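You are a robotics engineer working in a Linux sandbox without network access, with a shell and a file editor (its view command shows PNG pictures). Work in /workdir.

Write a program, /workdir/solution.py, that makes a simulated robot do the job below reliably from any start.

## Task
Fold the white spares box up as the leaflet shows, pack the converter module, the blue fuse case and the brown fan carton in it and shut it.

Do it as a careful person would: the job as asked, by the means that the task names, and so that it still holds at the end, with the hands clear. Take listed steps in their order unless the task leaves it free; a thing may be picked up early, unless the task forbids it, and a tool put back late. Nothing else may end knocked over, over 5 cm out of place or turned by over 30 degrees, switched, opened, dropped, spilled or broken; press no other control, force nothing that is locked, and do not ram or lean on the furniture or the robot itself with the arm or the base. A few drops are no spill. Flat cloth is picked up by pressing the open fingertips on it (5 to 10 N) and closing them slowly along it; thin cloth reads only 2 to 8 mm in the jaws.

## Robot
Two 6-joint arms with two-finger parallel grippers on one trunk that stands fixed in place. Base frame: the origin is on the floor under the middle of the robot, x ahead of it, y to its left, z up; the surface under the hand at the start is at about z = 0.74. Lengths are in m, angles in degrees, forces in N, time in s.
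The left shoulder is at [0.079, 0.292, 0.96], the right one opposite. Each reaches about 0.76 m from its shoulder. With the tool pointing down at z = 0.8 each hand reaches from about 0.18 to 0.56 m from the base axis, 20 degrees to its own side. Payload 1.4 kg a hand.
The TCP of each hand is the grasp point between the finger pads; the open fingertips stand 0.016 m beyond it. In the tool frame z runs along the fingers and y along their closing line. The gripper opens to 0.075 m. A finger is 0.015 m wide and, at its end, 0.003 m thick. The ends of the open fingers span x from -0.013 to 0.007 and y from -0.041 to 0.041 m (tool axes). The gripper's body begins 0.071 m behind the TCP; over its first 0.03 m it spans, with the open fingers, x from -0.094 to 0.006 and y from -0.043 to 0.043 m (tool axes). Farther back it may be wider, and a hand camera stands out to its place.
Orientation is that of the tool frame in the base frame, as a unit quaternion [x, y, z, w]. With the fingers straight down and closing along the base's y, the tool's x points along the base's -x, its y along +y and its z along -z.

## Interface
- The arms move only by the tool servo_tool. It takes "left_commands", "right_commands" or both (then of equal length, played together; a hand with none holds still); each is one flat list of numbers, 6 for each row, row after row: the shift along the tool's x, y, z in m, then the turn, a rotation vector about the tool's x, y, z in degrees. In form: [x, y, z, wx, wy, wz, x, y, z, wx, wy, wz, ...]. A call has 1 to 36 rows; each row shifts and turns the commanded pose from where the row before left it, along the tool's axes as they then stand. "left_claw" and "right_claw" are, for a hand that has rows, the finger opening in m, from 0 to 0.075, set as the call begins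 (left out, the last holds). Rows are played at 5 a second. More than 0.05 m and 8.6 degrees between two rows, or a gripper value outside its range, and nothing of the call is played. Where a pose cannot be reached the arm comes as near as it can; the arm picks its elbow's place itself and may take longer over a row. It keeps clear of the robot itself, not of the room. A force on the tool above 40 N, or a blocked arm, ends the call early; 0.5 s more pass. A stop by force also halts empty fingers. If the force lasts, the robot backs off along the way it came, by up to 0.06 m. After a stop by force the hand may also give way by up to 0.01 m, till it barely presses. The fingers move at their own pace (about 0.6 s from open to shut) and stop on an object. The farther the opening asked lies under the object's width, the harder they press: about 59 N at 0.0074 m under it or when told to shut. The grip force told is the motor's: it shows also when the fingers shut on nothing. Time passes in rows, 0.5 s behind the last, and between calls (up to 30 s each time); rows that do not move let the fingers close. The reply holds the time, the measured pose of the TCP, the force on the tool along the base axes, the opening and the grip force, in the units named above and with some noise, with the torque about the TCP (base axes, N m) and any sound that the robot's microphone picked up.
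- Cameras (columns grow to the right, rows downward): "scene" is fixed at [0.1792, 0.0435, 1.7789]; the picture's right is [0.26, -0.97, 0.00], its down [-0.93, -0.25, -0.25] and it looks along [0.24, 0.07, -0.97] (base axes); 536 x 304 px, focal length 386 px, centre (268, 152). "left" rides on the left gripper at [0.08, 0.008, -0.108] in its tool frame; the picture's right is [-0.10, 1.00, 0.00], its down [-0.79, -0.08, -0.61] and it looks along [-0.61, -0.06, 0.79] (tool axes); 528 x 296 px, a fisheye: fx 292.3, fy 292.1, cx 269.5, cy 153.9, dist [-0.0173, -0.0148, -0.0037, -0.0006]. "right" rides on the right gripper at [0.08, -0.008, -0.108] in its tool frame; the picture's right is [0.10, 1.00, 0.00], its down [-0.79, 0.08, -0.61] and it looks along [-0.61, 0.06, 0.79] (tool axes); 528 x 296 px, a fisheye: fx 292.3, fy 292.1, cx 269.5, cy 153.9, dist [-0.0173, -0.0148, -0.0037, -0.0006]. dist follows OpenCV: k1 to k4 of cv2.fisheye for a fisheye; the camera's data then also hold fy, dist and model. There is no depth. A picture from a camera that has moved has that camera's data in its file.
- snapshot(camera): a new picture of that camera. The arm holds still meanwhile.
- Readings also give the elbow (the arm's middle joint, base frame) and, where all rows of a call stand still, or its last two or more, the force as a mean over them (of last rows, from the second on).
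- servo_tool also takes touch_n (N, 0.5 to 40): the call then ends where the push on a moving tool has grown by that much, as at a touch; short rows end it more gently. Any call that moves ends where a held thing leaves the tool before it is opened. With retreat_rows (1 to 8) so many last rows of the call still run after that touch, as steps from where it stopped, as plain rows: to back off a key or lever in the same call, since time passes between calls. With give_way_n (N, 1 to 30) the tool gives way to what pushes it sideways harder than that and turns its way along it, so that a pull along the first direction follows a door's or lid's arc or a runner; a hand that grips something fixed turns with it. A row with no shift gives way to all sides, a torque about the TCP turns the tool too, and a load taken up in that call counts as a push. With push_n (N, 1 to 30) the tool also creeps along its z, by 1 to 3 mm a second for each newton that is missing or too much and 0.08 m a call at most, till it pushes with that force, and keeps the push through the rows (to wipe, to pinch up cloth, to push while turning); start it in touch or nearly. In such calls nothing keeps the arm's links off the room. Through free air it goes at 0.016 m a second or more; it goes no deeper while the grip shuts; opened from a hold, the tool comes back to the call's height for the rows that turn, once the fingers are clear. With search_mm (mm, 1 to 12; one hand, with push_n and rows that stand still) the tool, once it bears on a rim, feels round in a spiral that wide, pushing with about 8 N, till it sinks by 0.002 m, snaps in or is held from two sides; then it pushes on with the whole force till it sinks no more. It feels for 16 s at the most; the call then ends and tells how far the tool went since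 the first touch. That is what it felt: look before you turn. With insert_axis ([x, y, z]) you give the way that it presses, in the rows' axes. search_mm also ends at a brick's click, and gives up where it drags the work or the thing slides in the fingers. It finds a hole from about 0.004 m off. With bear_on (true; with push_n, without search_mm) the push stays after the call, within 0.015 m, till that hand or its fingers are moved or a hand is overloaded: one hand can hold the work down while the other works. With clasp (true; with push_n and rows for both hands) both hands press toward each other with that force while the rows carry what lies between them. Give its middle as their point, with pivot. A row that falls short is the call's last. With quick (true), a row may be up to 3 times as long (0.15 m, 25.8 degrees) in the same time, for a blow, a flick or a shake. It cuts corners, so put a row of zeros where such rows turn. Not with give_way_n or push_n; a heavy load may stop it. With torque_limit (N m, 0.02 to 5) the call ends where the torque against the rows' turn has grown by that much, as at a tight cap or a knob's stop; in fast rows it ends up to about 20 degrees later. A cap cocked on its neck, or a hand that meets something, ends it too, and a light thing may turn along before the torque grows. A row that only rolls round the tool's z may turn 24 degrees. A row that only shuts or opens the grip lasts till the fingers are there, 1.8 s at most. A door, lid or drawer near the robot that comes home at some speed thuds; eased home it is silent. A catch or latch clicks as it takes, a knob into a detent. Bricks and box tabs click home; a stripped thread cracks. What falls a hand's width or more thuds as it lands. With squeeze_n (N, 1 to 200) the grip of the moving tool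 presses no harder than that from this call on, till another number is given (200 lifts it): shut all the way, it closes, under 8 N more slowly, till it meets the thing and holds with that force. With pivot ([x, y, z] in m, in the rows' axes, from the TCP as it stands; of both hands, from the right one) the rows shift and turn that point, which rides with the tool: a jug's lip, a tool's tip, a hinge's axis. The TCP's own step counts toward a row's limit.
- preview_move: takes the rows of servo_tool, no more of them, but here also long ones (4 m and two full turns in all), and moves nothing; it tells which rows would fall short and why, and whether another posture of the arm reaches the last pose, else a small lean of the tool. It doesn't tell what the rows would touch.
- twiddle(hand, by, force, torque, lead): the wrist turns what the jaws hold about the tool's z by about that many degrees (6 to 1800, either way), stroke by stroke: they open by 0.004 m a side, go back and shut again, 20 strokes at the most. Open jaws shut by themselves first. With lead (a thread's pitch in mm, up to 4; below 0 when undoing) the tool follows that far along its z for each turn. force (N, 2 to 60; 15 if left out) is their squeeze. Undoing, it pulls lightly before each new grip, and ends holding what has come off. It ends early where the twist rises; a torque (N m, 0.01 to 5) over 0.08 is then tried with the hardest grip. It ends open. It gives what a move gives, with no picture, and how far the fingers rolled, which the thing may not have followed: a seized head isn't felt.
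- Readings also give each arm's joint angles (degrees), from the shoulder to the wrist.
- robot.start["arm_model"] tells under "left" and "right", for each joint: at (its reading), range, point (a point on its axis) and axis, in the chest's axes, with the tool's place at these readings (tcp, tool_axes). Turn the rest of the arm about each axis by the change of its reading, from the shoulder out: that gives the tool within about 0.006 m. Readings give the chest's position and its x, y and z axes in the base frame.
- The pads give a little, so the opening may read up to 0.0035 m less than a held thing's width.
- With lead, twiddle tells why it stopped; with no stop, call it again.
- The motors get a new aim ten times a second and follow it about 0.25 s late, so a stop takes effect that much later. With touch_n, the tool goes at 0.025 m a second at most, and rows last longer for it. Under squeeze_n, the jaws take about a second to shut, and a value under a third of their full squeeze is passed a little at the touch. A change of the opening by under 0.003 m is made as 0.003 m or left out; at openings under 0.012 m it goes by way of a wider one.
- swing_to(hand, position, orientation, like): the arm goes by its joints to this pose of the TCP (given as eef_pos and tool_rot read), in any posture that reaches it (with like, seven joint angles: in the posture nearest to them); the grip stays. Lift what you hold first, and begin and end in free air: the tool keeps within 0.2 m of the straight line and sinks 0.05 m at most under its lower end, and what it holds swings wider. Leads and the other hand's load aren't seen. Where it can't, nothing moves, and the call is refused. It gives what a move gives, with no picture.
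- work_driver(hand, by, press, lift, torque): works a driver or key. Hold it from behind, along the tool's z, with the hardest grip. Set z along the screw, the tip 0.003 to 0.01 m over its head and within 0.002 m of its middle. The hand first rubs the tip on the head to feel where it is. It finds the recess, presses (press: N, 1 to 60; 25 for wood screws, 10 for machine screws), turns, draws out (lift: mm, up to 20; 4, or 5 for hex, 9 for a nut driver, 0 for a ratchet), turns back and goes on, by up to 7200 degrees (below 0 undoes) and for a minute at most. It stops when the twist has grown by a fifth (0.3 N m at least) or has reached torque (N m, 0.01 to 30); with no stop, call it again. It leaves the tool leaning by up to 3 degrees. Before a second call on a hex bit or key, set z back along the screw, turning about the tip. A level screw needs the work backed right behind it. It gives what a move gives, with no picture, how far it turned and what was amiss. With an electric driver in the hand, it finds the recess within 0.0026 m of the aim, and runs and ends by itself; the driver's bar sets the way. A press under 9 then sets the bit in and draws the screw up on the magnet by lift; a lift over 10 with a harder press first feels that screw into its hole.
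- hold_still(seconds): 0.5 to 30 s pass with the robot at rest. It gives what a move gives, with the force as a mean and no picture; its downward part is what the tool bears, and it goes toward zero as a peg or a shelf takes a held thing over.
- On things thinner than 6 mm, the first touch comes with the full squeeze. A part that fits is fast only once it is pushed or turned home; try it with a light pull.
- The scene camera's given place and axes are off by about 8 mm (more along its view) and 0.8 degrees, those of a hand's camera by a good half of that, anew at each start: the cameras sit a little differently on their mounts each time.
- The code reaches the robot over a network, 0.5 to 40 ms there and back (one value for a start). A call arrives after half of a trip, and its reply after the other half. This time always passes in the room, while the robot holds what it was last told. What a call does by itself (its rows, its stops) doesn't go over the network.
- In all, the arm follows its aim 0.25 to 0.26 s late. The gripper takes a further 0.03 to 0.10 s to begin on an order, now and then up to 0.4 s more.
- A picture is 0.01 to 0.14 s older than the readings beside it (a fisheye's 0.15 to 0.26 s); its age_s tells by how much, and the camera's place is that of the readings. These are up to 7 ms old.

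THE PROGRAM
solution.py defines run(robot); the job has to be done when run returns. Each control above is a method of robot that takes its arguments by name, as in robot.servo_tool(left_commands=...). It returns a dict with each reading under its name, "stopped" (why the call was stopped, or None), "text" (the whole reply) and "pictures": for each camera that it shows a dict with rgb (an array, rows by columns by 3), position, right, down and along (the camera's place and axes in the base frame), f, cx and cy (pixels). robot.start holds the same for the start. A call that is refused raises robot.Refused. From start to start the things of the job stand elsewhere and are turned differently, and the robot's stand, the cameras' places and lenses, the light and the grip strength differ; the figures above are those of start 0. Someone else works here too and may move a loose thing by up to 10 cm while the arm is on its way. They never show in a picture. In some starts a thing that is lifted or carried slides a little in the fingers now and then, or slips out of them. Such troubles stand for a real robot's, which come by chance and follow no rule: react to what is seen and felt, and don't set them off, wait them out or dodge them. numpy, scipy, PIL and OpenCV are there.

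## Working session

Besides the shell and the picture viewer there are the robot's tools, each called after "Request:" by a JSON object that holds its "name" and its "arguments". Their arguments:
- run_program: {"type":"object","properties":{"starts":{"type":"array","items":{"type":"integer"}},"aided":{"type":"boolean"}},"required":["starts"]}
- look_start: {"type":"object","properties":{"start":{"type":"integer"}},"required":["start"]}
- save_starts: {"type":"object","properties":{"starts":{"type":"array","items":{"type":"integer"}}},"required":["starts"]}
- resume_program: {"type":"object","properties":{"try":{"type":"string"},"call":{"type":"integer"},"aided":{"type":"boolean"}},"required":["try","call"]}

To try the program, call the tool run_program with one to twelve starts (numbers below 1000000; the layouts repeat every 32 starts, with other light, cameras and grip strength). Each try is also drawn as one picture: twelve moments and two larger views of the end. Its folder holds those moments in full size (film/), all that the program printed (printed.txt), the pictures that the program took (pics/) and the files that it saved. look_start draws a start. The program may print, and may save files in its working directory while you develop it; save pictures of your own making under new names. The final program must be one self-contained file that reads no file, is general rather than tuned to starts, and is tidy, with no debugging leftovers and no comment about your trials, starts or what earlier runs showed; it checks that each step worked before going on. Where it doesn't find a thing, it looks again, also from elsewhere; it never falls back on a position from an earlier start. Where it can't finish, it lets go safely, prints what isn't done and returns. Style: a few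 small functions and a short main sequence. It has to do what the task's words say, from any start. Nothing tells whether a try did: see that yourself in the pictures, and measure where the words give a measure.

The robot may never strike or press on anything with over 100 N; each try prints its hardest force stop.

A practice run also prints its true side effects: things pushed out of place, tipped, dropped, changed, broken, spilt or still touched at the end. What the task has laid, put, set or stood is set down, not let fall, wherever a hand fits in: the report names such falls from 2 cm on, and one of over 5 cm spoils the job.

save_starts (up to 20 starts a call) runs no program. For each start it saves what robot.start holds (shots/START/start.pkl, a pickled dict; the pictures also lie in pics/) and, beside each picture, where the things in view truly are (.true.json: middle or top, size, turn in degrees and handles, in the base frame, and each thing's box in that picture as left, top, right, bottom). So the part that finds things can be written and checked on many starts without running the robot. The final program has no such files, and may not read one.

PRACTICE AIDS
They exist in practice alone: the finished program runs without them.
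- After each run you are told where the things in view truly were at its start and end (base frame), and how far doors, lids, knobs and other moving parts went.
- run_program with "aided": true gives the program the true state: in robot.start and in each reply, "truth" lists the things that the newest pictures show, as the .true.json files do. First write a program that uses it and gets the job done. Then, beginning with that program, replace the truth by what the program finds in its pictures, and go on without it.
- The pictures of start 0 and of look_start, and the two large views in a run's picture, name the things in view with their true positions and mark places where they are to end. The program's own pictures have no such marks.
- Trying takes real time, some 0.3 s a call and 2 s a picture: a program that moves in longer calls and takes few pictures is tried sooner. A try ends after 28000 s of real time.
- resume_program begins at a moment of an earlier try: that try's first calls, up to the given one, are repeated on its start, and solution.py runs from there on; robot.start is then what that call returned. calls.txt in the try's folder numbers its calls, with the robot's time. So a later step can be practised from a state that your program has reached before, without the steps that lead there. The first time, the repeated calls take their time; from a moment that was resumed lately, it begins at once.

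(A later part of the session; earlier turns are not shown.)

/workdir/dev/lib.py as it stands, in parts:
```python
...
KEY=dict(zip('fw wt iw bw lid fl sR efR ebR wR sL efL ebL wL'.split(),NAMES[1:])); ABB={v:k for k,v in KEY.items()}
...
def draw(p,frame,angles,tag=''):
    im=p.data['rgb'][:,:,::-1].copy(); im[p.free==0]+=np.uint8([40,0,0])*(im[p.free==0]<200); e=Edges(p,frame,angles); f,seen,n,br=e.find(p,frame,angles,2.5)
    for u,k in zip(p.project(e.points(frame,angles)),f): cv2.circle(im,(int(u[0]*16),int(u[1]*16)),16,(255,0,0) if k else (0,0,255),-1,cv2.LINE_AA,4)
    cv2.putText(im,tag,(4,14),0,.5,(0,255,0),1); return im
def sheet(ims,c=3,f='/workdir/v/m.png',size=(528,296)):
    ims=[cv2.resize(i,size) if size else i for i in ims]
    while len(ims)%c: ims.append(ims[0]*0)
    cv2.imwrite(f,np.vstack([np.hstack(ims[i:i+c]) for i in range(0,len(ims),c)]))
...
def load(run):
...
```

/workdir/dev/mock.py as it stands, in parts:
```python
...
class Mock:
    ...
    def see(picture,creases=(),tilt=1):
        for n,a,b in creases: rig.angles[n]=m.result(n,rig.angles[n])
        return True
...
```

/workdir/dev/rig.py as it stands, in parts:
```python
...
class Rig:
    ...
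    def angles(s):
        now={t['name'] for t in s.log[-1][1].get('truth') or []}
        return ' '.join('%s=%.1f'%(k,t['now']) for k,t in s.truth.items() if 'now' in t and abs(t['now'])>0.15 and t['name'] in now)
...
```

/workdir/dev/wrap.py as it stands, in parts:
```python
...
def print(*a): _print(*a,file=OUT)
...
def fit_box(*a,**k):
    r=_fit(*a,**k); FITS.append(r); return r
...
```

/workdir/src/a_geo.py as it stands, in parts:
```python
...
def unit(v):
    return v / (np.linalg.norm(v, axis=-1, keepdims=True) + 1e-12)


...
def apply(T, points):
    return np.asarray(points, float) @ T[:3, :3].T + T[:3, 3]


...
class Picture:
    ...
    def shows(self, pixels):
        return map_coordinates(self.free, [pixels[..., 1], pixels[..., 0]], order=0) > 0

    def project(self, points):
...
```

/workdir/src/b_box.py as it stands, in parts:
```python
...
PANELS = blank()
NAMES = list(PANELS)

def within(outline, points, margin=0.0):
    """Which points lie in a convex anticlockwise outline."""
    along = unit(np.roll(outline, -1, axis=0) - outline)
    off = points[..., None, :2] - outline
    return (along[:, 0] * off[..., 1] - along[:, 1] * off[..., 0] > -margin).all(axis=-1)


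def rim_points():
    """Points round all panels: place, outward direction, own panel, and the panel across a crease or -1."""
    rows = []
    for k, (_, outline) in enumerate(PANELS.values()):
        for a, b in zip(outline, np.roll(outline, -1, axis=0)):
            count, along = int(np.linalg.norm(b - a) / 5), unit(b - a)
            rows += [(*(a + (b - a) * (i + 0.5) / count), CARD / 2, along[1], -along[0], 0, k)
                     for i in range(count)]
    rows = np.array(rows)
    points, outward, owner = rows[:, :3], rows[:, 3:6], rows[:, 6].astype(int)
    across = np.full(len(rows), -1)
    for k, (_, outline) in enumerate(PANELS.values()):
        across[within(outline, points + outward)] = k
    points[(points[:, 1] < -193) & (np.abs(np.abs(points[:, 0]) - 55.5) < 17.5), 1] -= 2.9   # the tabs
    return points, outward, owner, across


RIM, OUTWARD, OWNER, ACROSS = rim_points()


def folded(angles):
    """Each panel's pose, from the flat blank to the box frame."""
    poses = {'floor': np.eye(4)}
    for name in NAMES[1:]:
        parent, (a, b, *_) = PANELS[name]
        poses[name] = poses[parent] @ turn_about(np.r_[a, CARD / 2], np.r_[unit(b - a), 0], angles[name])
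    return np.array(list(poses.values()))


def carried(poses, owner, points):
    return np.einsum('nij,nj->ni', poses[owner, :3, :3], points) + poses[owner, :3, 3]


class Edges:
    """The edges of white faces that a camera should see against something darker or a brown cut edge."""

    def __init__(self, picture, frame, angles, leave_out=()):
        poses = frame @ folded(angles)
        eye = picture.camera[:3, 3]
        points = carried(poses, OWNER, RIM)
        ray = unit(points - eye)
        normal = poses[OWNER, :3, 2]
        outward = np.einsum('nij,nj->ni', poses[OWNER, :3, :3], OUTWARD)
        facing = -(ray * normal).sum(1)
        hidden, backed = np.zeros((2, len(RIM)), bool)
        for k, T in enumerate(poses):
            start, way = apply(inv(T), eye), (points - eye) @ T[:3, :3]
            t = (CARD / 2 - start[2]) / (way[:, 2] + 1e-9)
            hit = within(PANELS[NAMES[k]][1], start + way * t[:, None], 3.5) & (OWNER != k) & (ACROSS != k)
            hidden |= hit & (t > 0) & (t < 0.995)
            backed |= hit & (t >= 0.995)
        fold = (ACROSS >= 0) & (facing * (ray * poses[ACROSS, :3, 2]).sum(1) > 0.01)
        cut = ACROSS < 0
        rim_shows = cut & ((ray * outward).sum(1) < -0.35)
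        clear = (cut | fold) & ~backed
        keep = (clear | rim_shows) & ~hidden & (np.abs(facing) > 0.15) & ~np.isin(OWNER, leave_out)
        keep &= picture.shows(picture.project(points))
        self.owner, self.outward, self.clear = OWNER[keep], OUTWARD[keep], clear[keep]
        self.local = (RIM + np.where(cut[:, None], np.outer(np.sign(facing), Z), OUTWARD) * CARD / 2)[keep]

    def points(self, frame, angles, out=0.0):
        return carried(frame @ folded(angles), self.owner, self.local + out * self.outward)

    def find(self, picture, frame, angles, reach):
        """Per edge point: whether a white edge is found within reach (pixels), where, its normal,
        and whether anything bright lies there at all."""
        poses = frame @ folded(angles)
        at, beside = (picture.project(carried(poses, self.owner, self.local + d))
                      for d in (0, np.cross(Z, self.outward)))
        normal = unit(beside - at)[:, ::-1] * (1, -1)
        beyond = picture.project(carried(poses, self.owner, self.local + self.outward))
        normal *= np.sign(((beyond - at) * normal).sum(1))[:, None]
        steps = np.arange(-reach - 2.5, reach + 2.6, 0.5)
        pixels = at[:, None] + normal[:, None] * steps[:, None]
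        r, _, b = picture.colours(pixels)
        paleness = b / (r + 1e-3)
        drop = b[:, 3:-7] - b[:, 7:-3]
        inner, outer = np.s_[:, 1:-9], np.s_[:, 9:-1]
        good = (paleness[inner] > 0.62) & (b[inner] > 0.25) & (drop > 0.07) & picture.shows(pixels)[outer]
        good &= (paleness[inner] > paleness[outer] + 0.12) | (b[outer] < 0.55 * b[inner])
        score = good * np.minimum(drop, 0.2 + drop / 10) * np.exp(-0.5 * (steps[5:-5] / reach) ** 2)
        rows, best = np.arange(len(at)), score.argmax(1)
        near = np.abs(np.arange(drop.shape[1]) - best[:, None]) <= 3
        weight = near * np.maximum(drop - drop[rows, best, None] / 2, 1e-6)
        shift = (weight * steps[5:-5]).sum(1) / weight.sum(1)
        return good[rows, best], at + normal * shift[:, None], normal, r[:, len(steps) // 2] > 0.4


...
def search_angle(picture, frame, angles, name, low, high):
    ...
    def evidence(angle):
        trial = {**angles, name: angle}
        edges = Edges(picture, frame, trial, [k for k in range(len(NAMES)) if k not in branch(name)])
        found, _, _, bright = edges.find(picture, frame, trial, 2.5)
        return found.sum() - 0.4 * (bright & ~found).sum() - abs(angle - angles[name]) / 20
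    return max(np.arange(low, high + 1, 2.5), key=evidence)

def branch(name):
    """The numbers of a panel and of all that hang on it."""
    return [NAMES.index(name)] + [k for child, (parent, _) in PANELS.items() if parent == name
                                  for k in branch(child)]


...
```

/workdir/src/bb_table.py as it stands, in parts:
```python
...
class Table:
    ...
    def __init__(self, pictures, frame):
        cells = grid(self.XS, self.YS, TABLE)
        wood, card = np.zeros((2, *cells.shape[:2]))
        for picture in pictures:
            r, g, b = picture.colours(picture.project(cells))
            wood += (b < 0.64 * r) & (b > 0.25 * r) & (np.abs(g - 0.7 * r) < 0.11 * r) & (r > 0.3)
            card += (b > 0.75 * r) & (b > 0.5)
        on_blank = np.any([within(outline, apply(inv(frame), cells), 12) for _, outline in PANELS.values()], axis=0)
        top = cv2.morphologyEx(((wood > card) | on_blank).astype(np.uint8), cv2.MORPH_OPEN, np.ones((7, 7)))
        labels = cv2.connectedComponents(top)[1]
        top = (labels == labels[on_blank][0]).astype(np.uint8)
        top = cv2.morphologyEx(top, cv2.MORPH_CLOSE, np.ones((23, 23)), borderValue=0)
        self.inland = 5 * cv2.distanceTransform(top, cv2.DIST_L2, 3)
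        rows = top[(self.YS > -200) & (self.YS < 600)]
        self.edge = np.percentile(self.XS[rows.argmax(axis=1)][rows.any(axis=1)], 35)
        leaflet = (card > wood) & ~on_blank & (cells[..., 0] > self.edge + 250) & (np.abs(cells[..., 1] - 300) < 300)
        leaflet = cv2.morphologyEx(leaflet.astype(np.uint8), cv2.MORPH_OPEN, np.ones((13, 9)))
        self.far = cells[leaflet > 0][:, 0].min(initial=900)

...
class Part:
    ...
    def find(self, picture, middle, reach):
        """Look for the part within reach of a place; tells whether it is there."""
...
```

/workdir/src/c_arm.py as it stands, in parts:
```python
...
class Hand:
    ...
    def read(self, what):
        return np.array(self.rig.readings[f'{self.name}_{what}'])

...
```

```bash
cd /workdir; cut -c1-220 runs/081_start22/out.txt | sed -n 18,100p; cat dev/dry.py
```

```text
162 turn [393. 167.  48.] -48 True [343. 132.  23.]
164 slide [331. 133.  24.] [375. 190.]
181 turn [365. 172.  30.] -30 True [308. 154.   5.]
183 slide [295. 156.   6.] [375. 190.]
200 turn [360. 178.  12.] -12 True [331. 175.  -0.]
202 slide [325. 176.   0.] [380 250]
219 turn [370. 232.   6.] -6 True [355. 232.  -0.]
221 slide [350. 232.  -0.] [380 250]
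## 231 shifted t=395 real 260 
converter [ 582. -334.   -4.]/[ 584. -330.   -4.] blue [ 381. -222.   83.]/[ 383. -219.   83.] brown [ 590. -244.    6.]/[ 595. -240.   97.]
## 235 gathered t=405 real 266 
250 l see [(119, 0.91)] [378. 242.   0.] err [ 4.3 -4.5 -0.5 -0.4 -0.6  0.3] sR 9/11
257 STOP stopped in row 6 (left hand): the force on the tool passed its limit at 40 N (the readings are from after the stop) ['fold_up:1132', 'ratchet:1095', 'go:732']
263 l see [(121, 0.91)] [375. 243.   0.] err [ 4.  -3.2 -1.  -0.5 -0.5  0.1] sR 22/22
274 STOP stopped in row 1 (left hand): the force on the tool passed its limit at 40 N (the readings are from after the stop) ['fold_up:1132', 'ratchet:1099', 'go:732']
278 l see [(99, 0.81)] [387. 238.   1.] err [ 4.2 -3.7 -0.9 -0.4 -0.4  0.2] sR 14/12
293 l see [(105, 0.85)] [404. 232.   3.] err [ 4.1 -4.4 -1.  -0.4 -0.2 -0.1] sR 13/10
304 STOP stopped (left hand): the force on the tool passed its limit at 40 N (the readings are from after the stop) ['rest:14', 'fold_up:1132', 'ratchet:1097']
309 l see [(97, 0.91)] [427. 227.   5.] err [ 6.6 -3.6 -1.7 -0.6 -0.5 -0.2] sR 12/10
325 l see [(86, 0.88)] [429. 228.   5.] err [ 6.5 -5.6 -1.  -0.1 -0.9  0.3] sR 16/20
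341 l see [(85, 0.9)] [430. 232.   5.] err [ 7.7 -3.5 -1.6 -0.4 -0.3  0.5] sR 31/29
353 STOP stopped in row 2 (left hand): the force on the tool passed its limit at 40 N (the readings are from after the stop) ['fold_up:1132', 'ratchet:1099', 'go:732']
357 l see [(120, 0.92)] [416. 238.   5.] err [ 4.3 -3.9 -0.3 -0.3 -0.3  0.4] sR 36/36
373 l see [(114, 0.91)] [410. 239.   5.] err [ 4.4 -3.3 -0.5 -0.4 -0.5  0.3] sR 73/73
385 STOP stopped in row 2 (left hand): the arm was blocked (hand on something outside) ['fold_up:1134', 'overfold:1114', 'go:732']
393 l see [(95, 0.84)] [391. 243.   4.] err [ 6.9  2.3  2.2 -0.6 -0.4  0.9] sR 93/77
## 393 side+ t=735 real 489 sR 77
395 slide [384. 238.   3.] [420 250]
417 turn [413. 246.   5.] -5 True [402. 246.   0.]
419 slide [387. 251.  -2.] [420 250]
448 l see [(85, 1.0)] [412. 247.  -2.] err [ 4.1 -2.5  0.9 -0.3  0.2 -0. ] sL 13/14
464 l see [(84, 0.99)] [411. 248.  -2.] err [ 3.  -1.6 -0.1 -0.6 -0.1  0.2] sL 28/27
480 l see [(88, 1.0)] [410. 248.  -2.] err [ 2.7 -1.4 -0.  -0.7 -0.1  0.2] sL 40/40
496 l see [(85, 0.96)] [407. 249.  -2.] err [ 2.6 -1.3  0.8 -0.4 -0.   0.7] sL 73/74
516 l MISS [(42, 1.0), (42, 1.0), (42, 1.0), (42, 1.0), (42, 1.0), (42, 1.0)] [407. 249.  -2.] err [ 4.6 -1.2  0.8 -0.4 -0.   0.7] sL 73/80
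518 l see [(188, 0.78)] [404. 248.  -2.] err [ 1.7 -1.8 -2.7  0.3  0.8  0.7] sL 111/80
520 l see [(82, 0.8)] [401. 250.  -2.] err [-0.9 -0.   2.6 -0.5 -0.3  0.5] sL 113/80
## 520 side- t=992 real 676 sR 76 sL 80
522 slide [404. 249.  -2.] [400 270]
## 534 shifted t=1009 real 688 sR 76 sL 80
555 l see [(129, 0.91)] [404. 264.  -2.] err [ 2.2 -0.6 -0.8  0.5  0.1  0.6] ebR 35/84
569 l see [(137, 0.84)] [415. 262.  -5.] err [ 3.7 -2.3 -1.1  0.4  0.2  0.5] ebR 100/84
583 l see [(76, 0.9)] [418. 265.  -6.] err [ 3.3  0.1  1.9 -0.5 -0.   0.1] efR 34/84
597 l see [(92, 0.78)] [419. 265.  -6.] err [ 3.8  0.8  2.7 -0.   0.6  0.1] efR 101/86
609 l see [(174, 0.99)] [417. 265.  -5.] err [ 3.3 -1.1 -2.5  0.3  0.2  0.8] ebL 0/84
623 l see [(168, 0.94)] [416. 266.  -6.] err [ 2.1  0.1 -2.3  0.2  0.   0.4] sL 79/72 ebL 0/89
637 l see [(153, 0.91)] [414. 267.  -6.] err [-0.5  0.9 -1.6  0.  -0.6  0. ] sL 79/70 ebL 0/89
651 l see [(148, 0.87)] [413. 268.  -6.] err [-1.5  1.5 -1.7 -0.  -0.6 -0.1] sL 79/69 ebL 0/89
TROUBLE the box's back ear- doesn't stay in
exec(open('/workdir/dev/mock.py').read())
s=open('/workdir/solution.py').read(); exec(s[s.index('def rest'):])
N=[0]; w=open('/workdir/dev/wrap.py').read(); exec(w[w.index('_slide=slide_box'):])
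def save(rig,tag):
    if tag=='lid': rig.robot.w=44
def parts(rig): pass
for i,e,f in eval(sys.argv[1]):
    t=time.time(); m,rig=mock(i,e,f); print('==',i)
    m.result=lambda n,a: 85 if 'ear' in n else a if n in('front','back','lid') else 8 if n=='inner' else 55 if a<50 else 95 if 'wing' in n else 83
    try: rest(rig)
    except Trouble as x: print('TROUBLE',x)
    print(m.n,m.r['clock'],time.time()-t)
```

```bash
cd /workdir; cat > dev/t_ang.py <<'E'
exec(open('/workdir/dev/lib.py').read())
L=load(sys.argv[1]); ns=[int(x) for x in sys.argv[2:]]; ims=[]
for p in L['pics']:
    if p['n'] in ns:
        ang=dict(p['angles']); 
        for k,t in p['truth'].items():
            if k in KEY and 'now' in t: ang[KEY[k]]=t['now']
        fr=p['fit'][0]
        fr2,a2,c,s=fit_box(p['pic'],fr,ang,(7,4,2.5))
        print(p['n'],c,round(s,2),{ABB[n]:(round(ang[n]),round(a2[n])) for n in ang if abs(ang[n])>3})
        ims.append(draw(p['pic'],fr2,a2,str(p['n'])))
sheet(ims,2,size=(792,444))
E
python3 dev/t_ang.py 081_start22 393 516 518 555 583 609
```

```text
393 76 0.85 {'sR': (77, 77)}
516 42 1.0 {'sR': (76, 76), 'sL': (80, 80)}
518 131 0.99 {'sR': (76, 76), 'sL': (80, 80)}
555 138 0.98 {'sR': (77, 77), 'ebR': (84, 84), 'sL': (91, 91)}
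583 80 0.99 {'sR': (78, 77), 'efR': (84, 84), 'ebR': (84, 85), 'sL': (80, 80)}
609 172 0.99 {'sR': (63, 64), 'efR': (86, 86), 'ebR': (84, 84), 'sL': (81, 81), 'ebL': (84, 84)}
```

View /workdir/v/m.png

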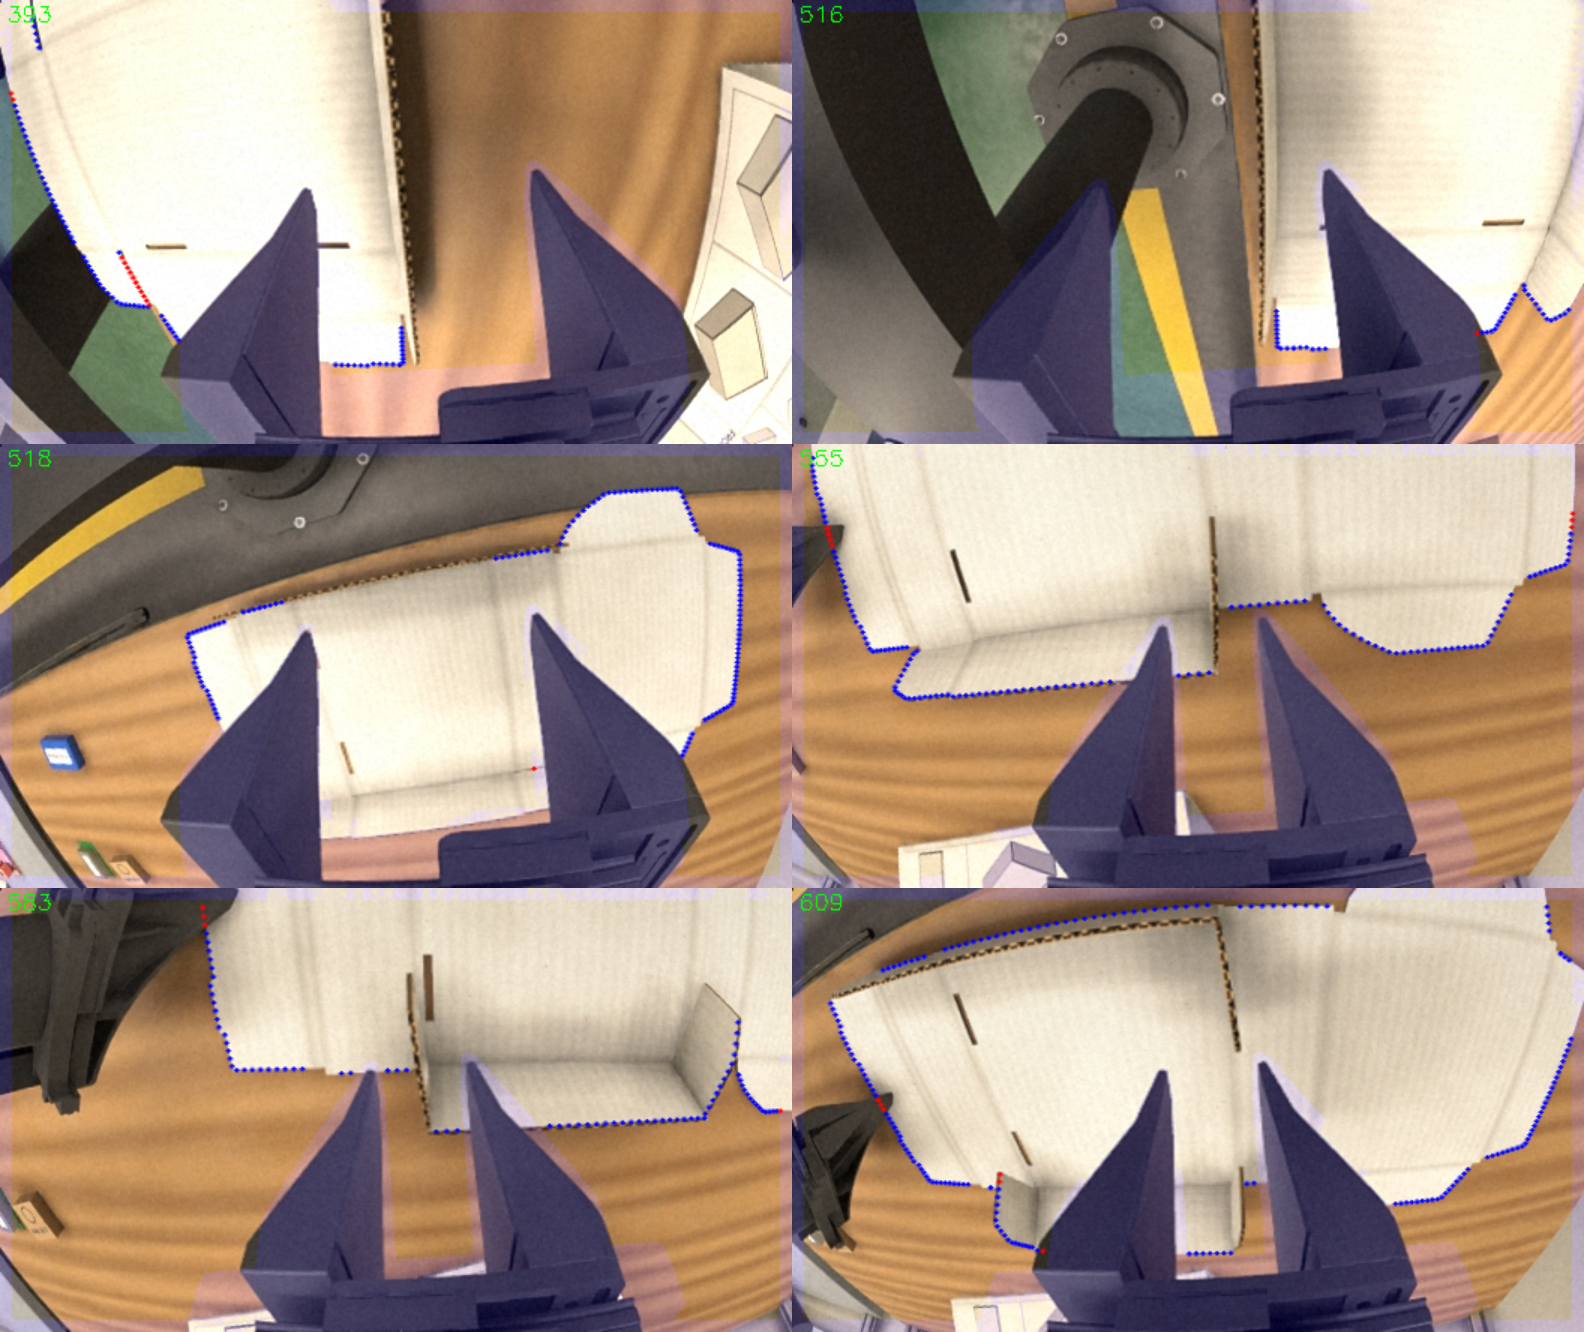

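```bash
cd /workdir; python3 - <<'E'
import re
s=open('src/b_box.py').read()
s=s.replace('''def within(outline, points, margin=0.0):
    """Which points lie in a convex anticlockwise outline."""
    along = unit(np.roll(outline, -1, axis=0) - outline)
    off = points[..., None, :2] - outline
    return (along[:, 0] * off[..., 1] - along[:, 1] * off[..., 0] > -margin).all(axis=-1)
''','''def depth_in(outline, points):
    """How far points lie inside a convex anticlockwise outline."""
    inward = unit(np.roll(outline, -1, axis=0) - outline)[:, ::-1] * (-1, 1)
    return (points[..., :2] @ inward.T - (outline * inward).sum(1)).min(axis=-1)
''')
a=s.index('def rim_points'); b=s.index('def folded')
s=s[:a]+'''def rim_points():
    """Points round both faces of all panels: place, outward direction, face (1: upper), own panel,
    and the panel across a crease or -1."""
    rows = []
    for k, (_, outline) in enumerate(PANELS.values()):
        for a, b in zip(outline, np.roll(outline, -1, axis=0)):
            count, along = int(np.linalg.norm(b - a) / 5), unit(b - a)
            rows += [(*(a + (b - a) * (i + 0.5) / count), CARD / 2, along[1], -along[0], 0, face, k)
                     for i in range(count) for face in (1, -1)]
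    rows = np.array(rows)
    points, outward, face, owner = rows[:, :3], rows[:, 3:6], rows[:, 6], rows[:, 7].astype(int)
    across = np.full(len(rows), -1)
    for k, (_, outline) in enumerate(PANELS.values()):
        across[depth_in(outline, points + outward) > 0] = k
    points[(points[:, 1] < -193) & (np.abs(np.abs(points[:, 0]) - 55.5) < 17.5), 1] -= 2.9   # the tabs
    points += np.where(across[:, None] < 0, np.outer(face, Z), outward) * CARD / 2
    return points, outward, face, owner, across


RIM, OUTWARD, FACE, OWNER, ACROSS = rim_points()


'''+s[b:]
a=s.index('class Edges'); b=s.index('    def points(self')
s=s[:a]+'''class Edges:
    """The edges of white card that a camera should see against something darker or a brown cut edge."""

    def __init__(self, picture, frame, angles, leave_out=()):
        poses = frame @ folded(angles)
        eye = picture.camera[:3, 3]
        points = carried(poses, OWNER, RIM)
        ray = unit(points - eye)
        outward = np.einsum('nij,nj->ni', poses[OWNER, :3, :3], OUTWARD)
        facing = -FACE * (ray * poses[OWNER, :3, 2]).sum(1)
        covered, backed = np.full((2, len(RIM)), -np.inf)
        for k, T in enumerate(poses):
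            start, way = apply(inv(T), eye), (points - eye) @ T[:3, :3]
            t = (CARD / 2 - start[2]) / (way[:, 2] + 1e-9)
            depth = depth_in(PANELS[NAMES[k]][1], start + way * t[:, None])
            depth[(OWNER == k) | (ACROSS == k) | (t < 0)] = -np.inf
            covered = np.where(t < 0.995, np.maximum(covered, depth), covered)
            backed = np.where(t < 0.995, backed, np.maximum(backed, depth))
        cut = ACROSS < 0
        fold = ~cut & (FACE * (ray * poses[ACROSS, :3, 2]).sum(1) > 0.03)
        clear = (cut | fold) & (facing > 0.15) & (backed < -3.5)
        beside_cut = cut & ((ray * outward).sum(1) < -0.35) & ((facing > 0) | (backed > 0))
        keep = (clear | beside_cut) & (covered < -3.5) & ~np.isin(OWNER, leave_out)
        keep &= picture.shows(picture.project(points))
        self.owner, self.local, self.outward, self.clear = OWNER[keep], RIM[keep], OUTWARD[keep], clear[keep]
        self.darkward = np.where(beside_cut[:, None], np.outer(-FACE, Z), OUTWARD)[keep]

'''+s[b:]
s=s.replace("self.local + self.outward))\n        normal *=","self.local + self.darkward))\n        normal *=")
s=s.replace('''        edges = Edges(picture, frame, trial, [k for k in range(len(NAMES)) if k not in branch(name)])
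        found, _, _, bright = edges.find(picture, frame, trial, 2.5)
        return found.sum() - 0.4 * (bright & ~found).sum() - abs(angle - angles[name]) / 20
''','''        found, _, _, bright = Edges(picture, frame, trial).find(picture, frame, trial, 2.5)
        return found.sum() - 0.6 * (bright & ~found).sum() - abs(angle - angles[name]) / 20
''')
open('src/b_box.py','w').write(s)
s=open('src/bb_table.py').read()
s=s.replace("on_blank = np.any([within(outline, apply(inv(frame), cells), 12) for _, outline in PANELS.values()], axis=0)","on_blank = np.any([depth_in(outline, apply(inv(frame), cells)) > -12 for _, outline in PANELS.values()], axis=0)")
open('src/bb_table.py','w').write(s)
E
grep -n "within(" src/*.py dev/mock.py; grep -n "RIM" src/[c-h]*.py
cat > dev/t_see.py <<'E'
"""t_see.py run [n...]: repeat the looks with creases, prior = truth but for the creases"""
exec(open('/workdir/dev/lib.py').read())
ns=[int(x) for x in sys.argv[2:]]; ims=[]
for run in sys.argv[1].split(','):
  L=load(run); known={}; out=[]
  for p in L['pics']:
    for k,t in p['truth'].items():
        if k in KEY and 'now' in t: known[KEY[k]]=t['now']
    if 'fit' not in p or not (p['n'] in ns if ns else p['creases']): continue
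    rig=Rig.__new__(Rig); rig.frame=p['frame']; rig.angles={n:(known.get(n,a) if a!=0 else 0) for n,a in p['angles'].items()}
    for c in p['creases']: rig.angles[c[0]]=p['angles'][c[0]]
    fits=[]; _f=globals().setdefault('_fit',fit_box)
    def fit_box(*a,**k): r=_f(*a,**k); fits.append(r); return r
    t=time.time(); ok=rig.see(p['pic'],p['creases'])
    out.append('%d %s(%d %.2f) '%(p['n'],'' if ok else 'MISS',fits[-1][2],fits[-1][3])+' '.join('%s %.0f/%.0f'%(ABB[c[0]],rig.angles[c[0]],known.get(c[0],-1)) for c in p['creases']))
    if ns: ims.append(draw(p['pic'],*fits[-1][:2],str(p['n'])))
  print(run,' | '.join(out),'t %.2f'%(time.time()-t))
if ims: sheet(ims,2 if len(ims)<5 else 3,size=(792,444) if len(ims)<5 else (528,296))
E
python3 dev/t_see.py 081_start22
```

```text
src/c_arm.py:6:MOST_TRIM = np.array([5, 5, 4, 20, 20, 8])
src/c_arm.py:156:        self.trim = np.clip(self.trim + gain * lag, -MOST_TRIM, MOST_TRIM)
src/d_rig.py:36:        return max(45, carried(folded(self.angles), OWNER, RIM)[:, 2].max())
src/e_move.py:42:    outline = carried(folded(rig.angles), OWNER, RIM)[::3]
081_start22 250 (124 0.91) sR 9/11 | 263 (129 0.93) sR 20/22 | 278 (104 0.90) sR 14/12 | 293 (112 0.88) sR 12/10 | 309 (99 0.92) sR 13/10 | 325 (89 0.89) sR 18/20 | 341 (87 0.91) sR 31/29 | 357 (124 0.93) sR 36/36 | 373 (117 0.92) sR 73/73 | 393 (96 0.77) sR 83/77 | 448 (89 1.00) sL 13/14 | 464 (88 0.99) sL 28/27 | 480 (91 1.00) sL 40/40 | 496 (85 0.96) sL 73/74 | 516 (79 0.99) sL 80/80 | 518 (177 0.97) sL 80/80 | 520 (85 0.69) sL 113/80 | 555 (167 0.97) ebR 85/84 | 569 (154 0.99) ebR 85/84 | 583 (115 0.98) efR 85/84 | 597 (116 0.95) efR 87/86 | 609 (278 0.94) ebL 85/84 | 623 (226 0.97) ebL 89/89 | 637 (215 0.97) ebL 89/89 | 651 (211 0.95) ebL 89/89 t 0.35
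```

```bash
cd /workdir; python3 dev/t_see.py 081_start22 393 520 250 325
```

```text
Traceback (most recent call last):
  File "/workdir/dev/t_see.py", line 17, in <module>
    print(run,' | '.join(out),'t %.2f'%(time.time()-t))
                                        ~~~~~~~~~~~^~
TypeError: unsupported operand type(s) for -: 'float' and 'dict'
```

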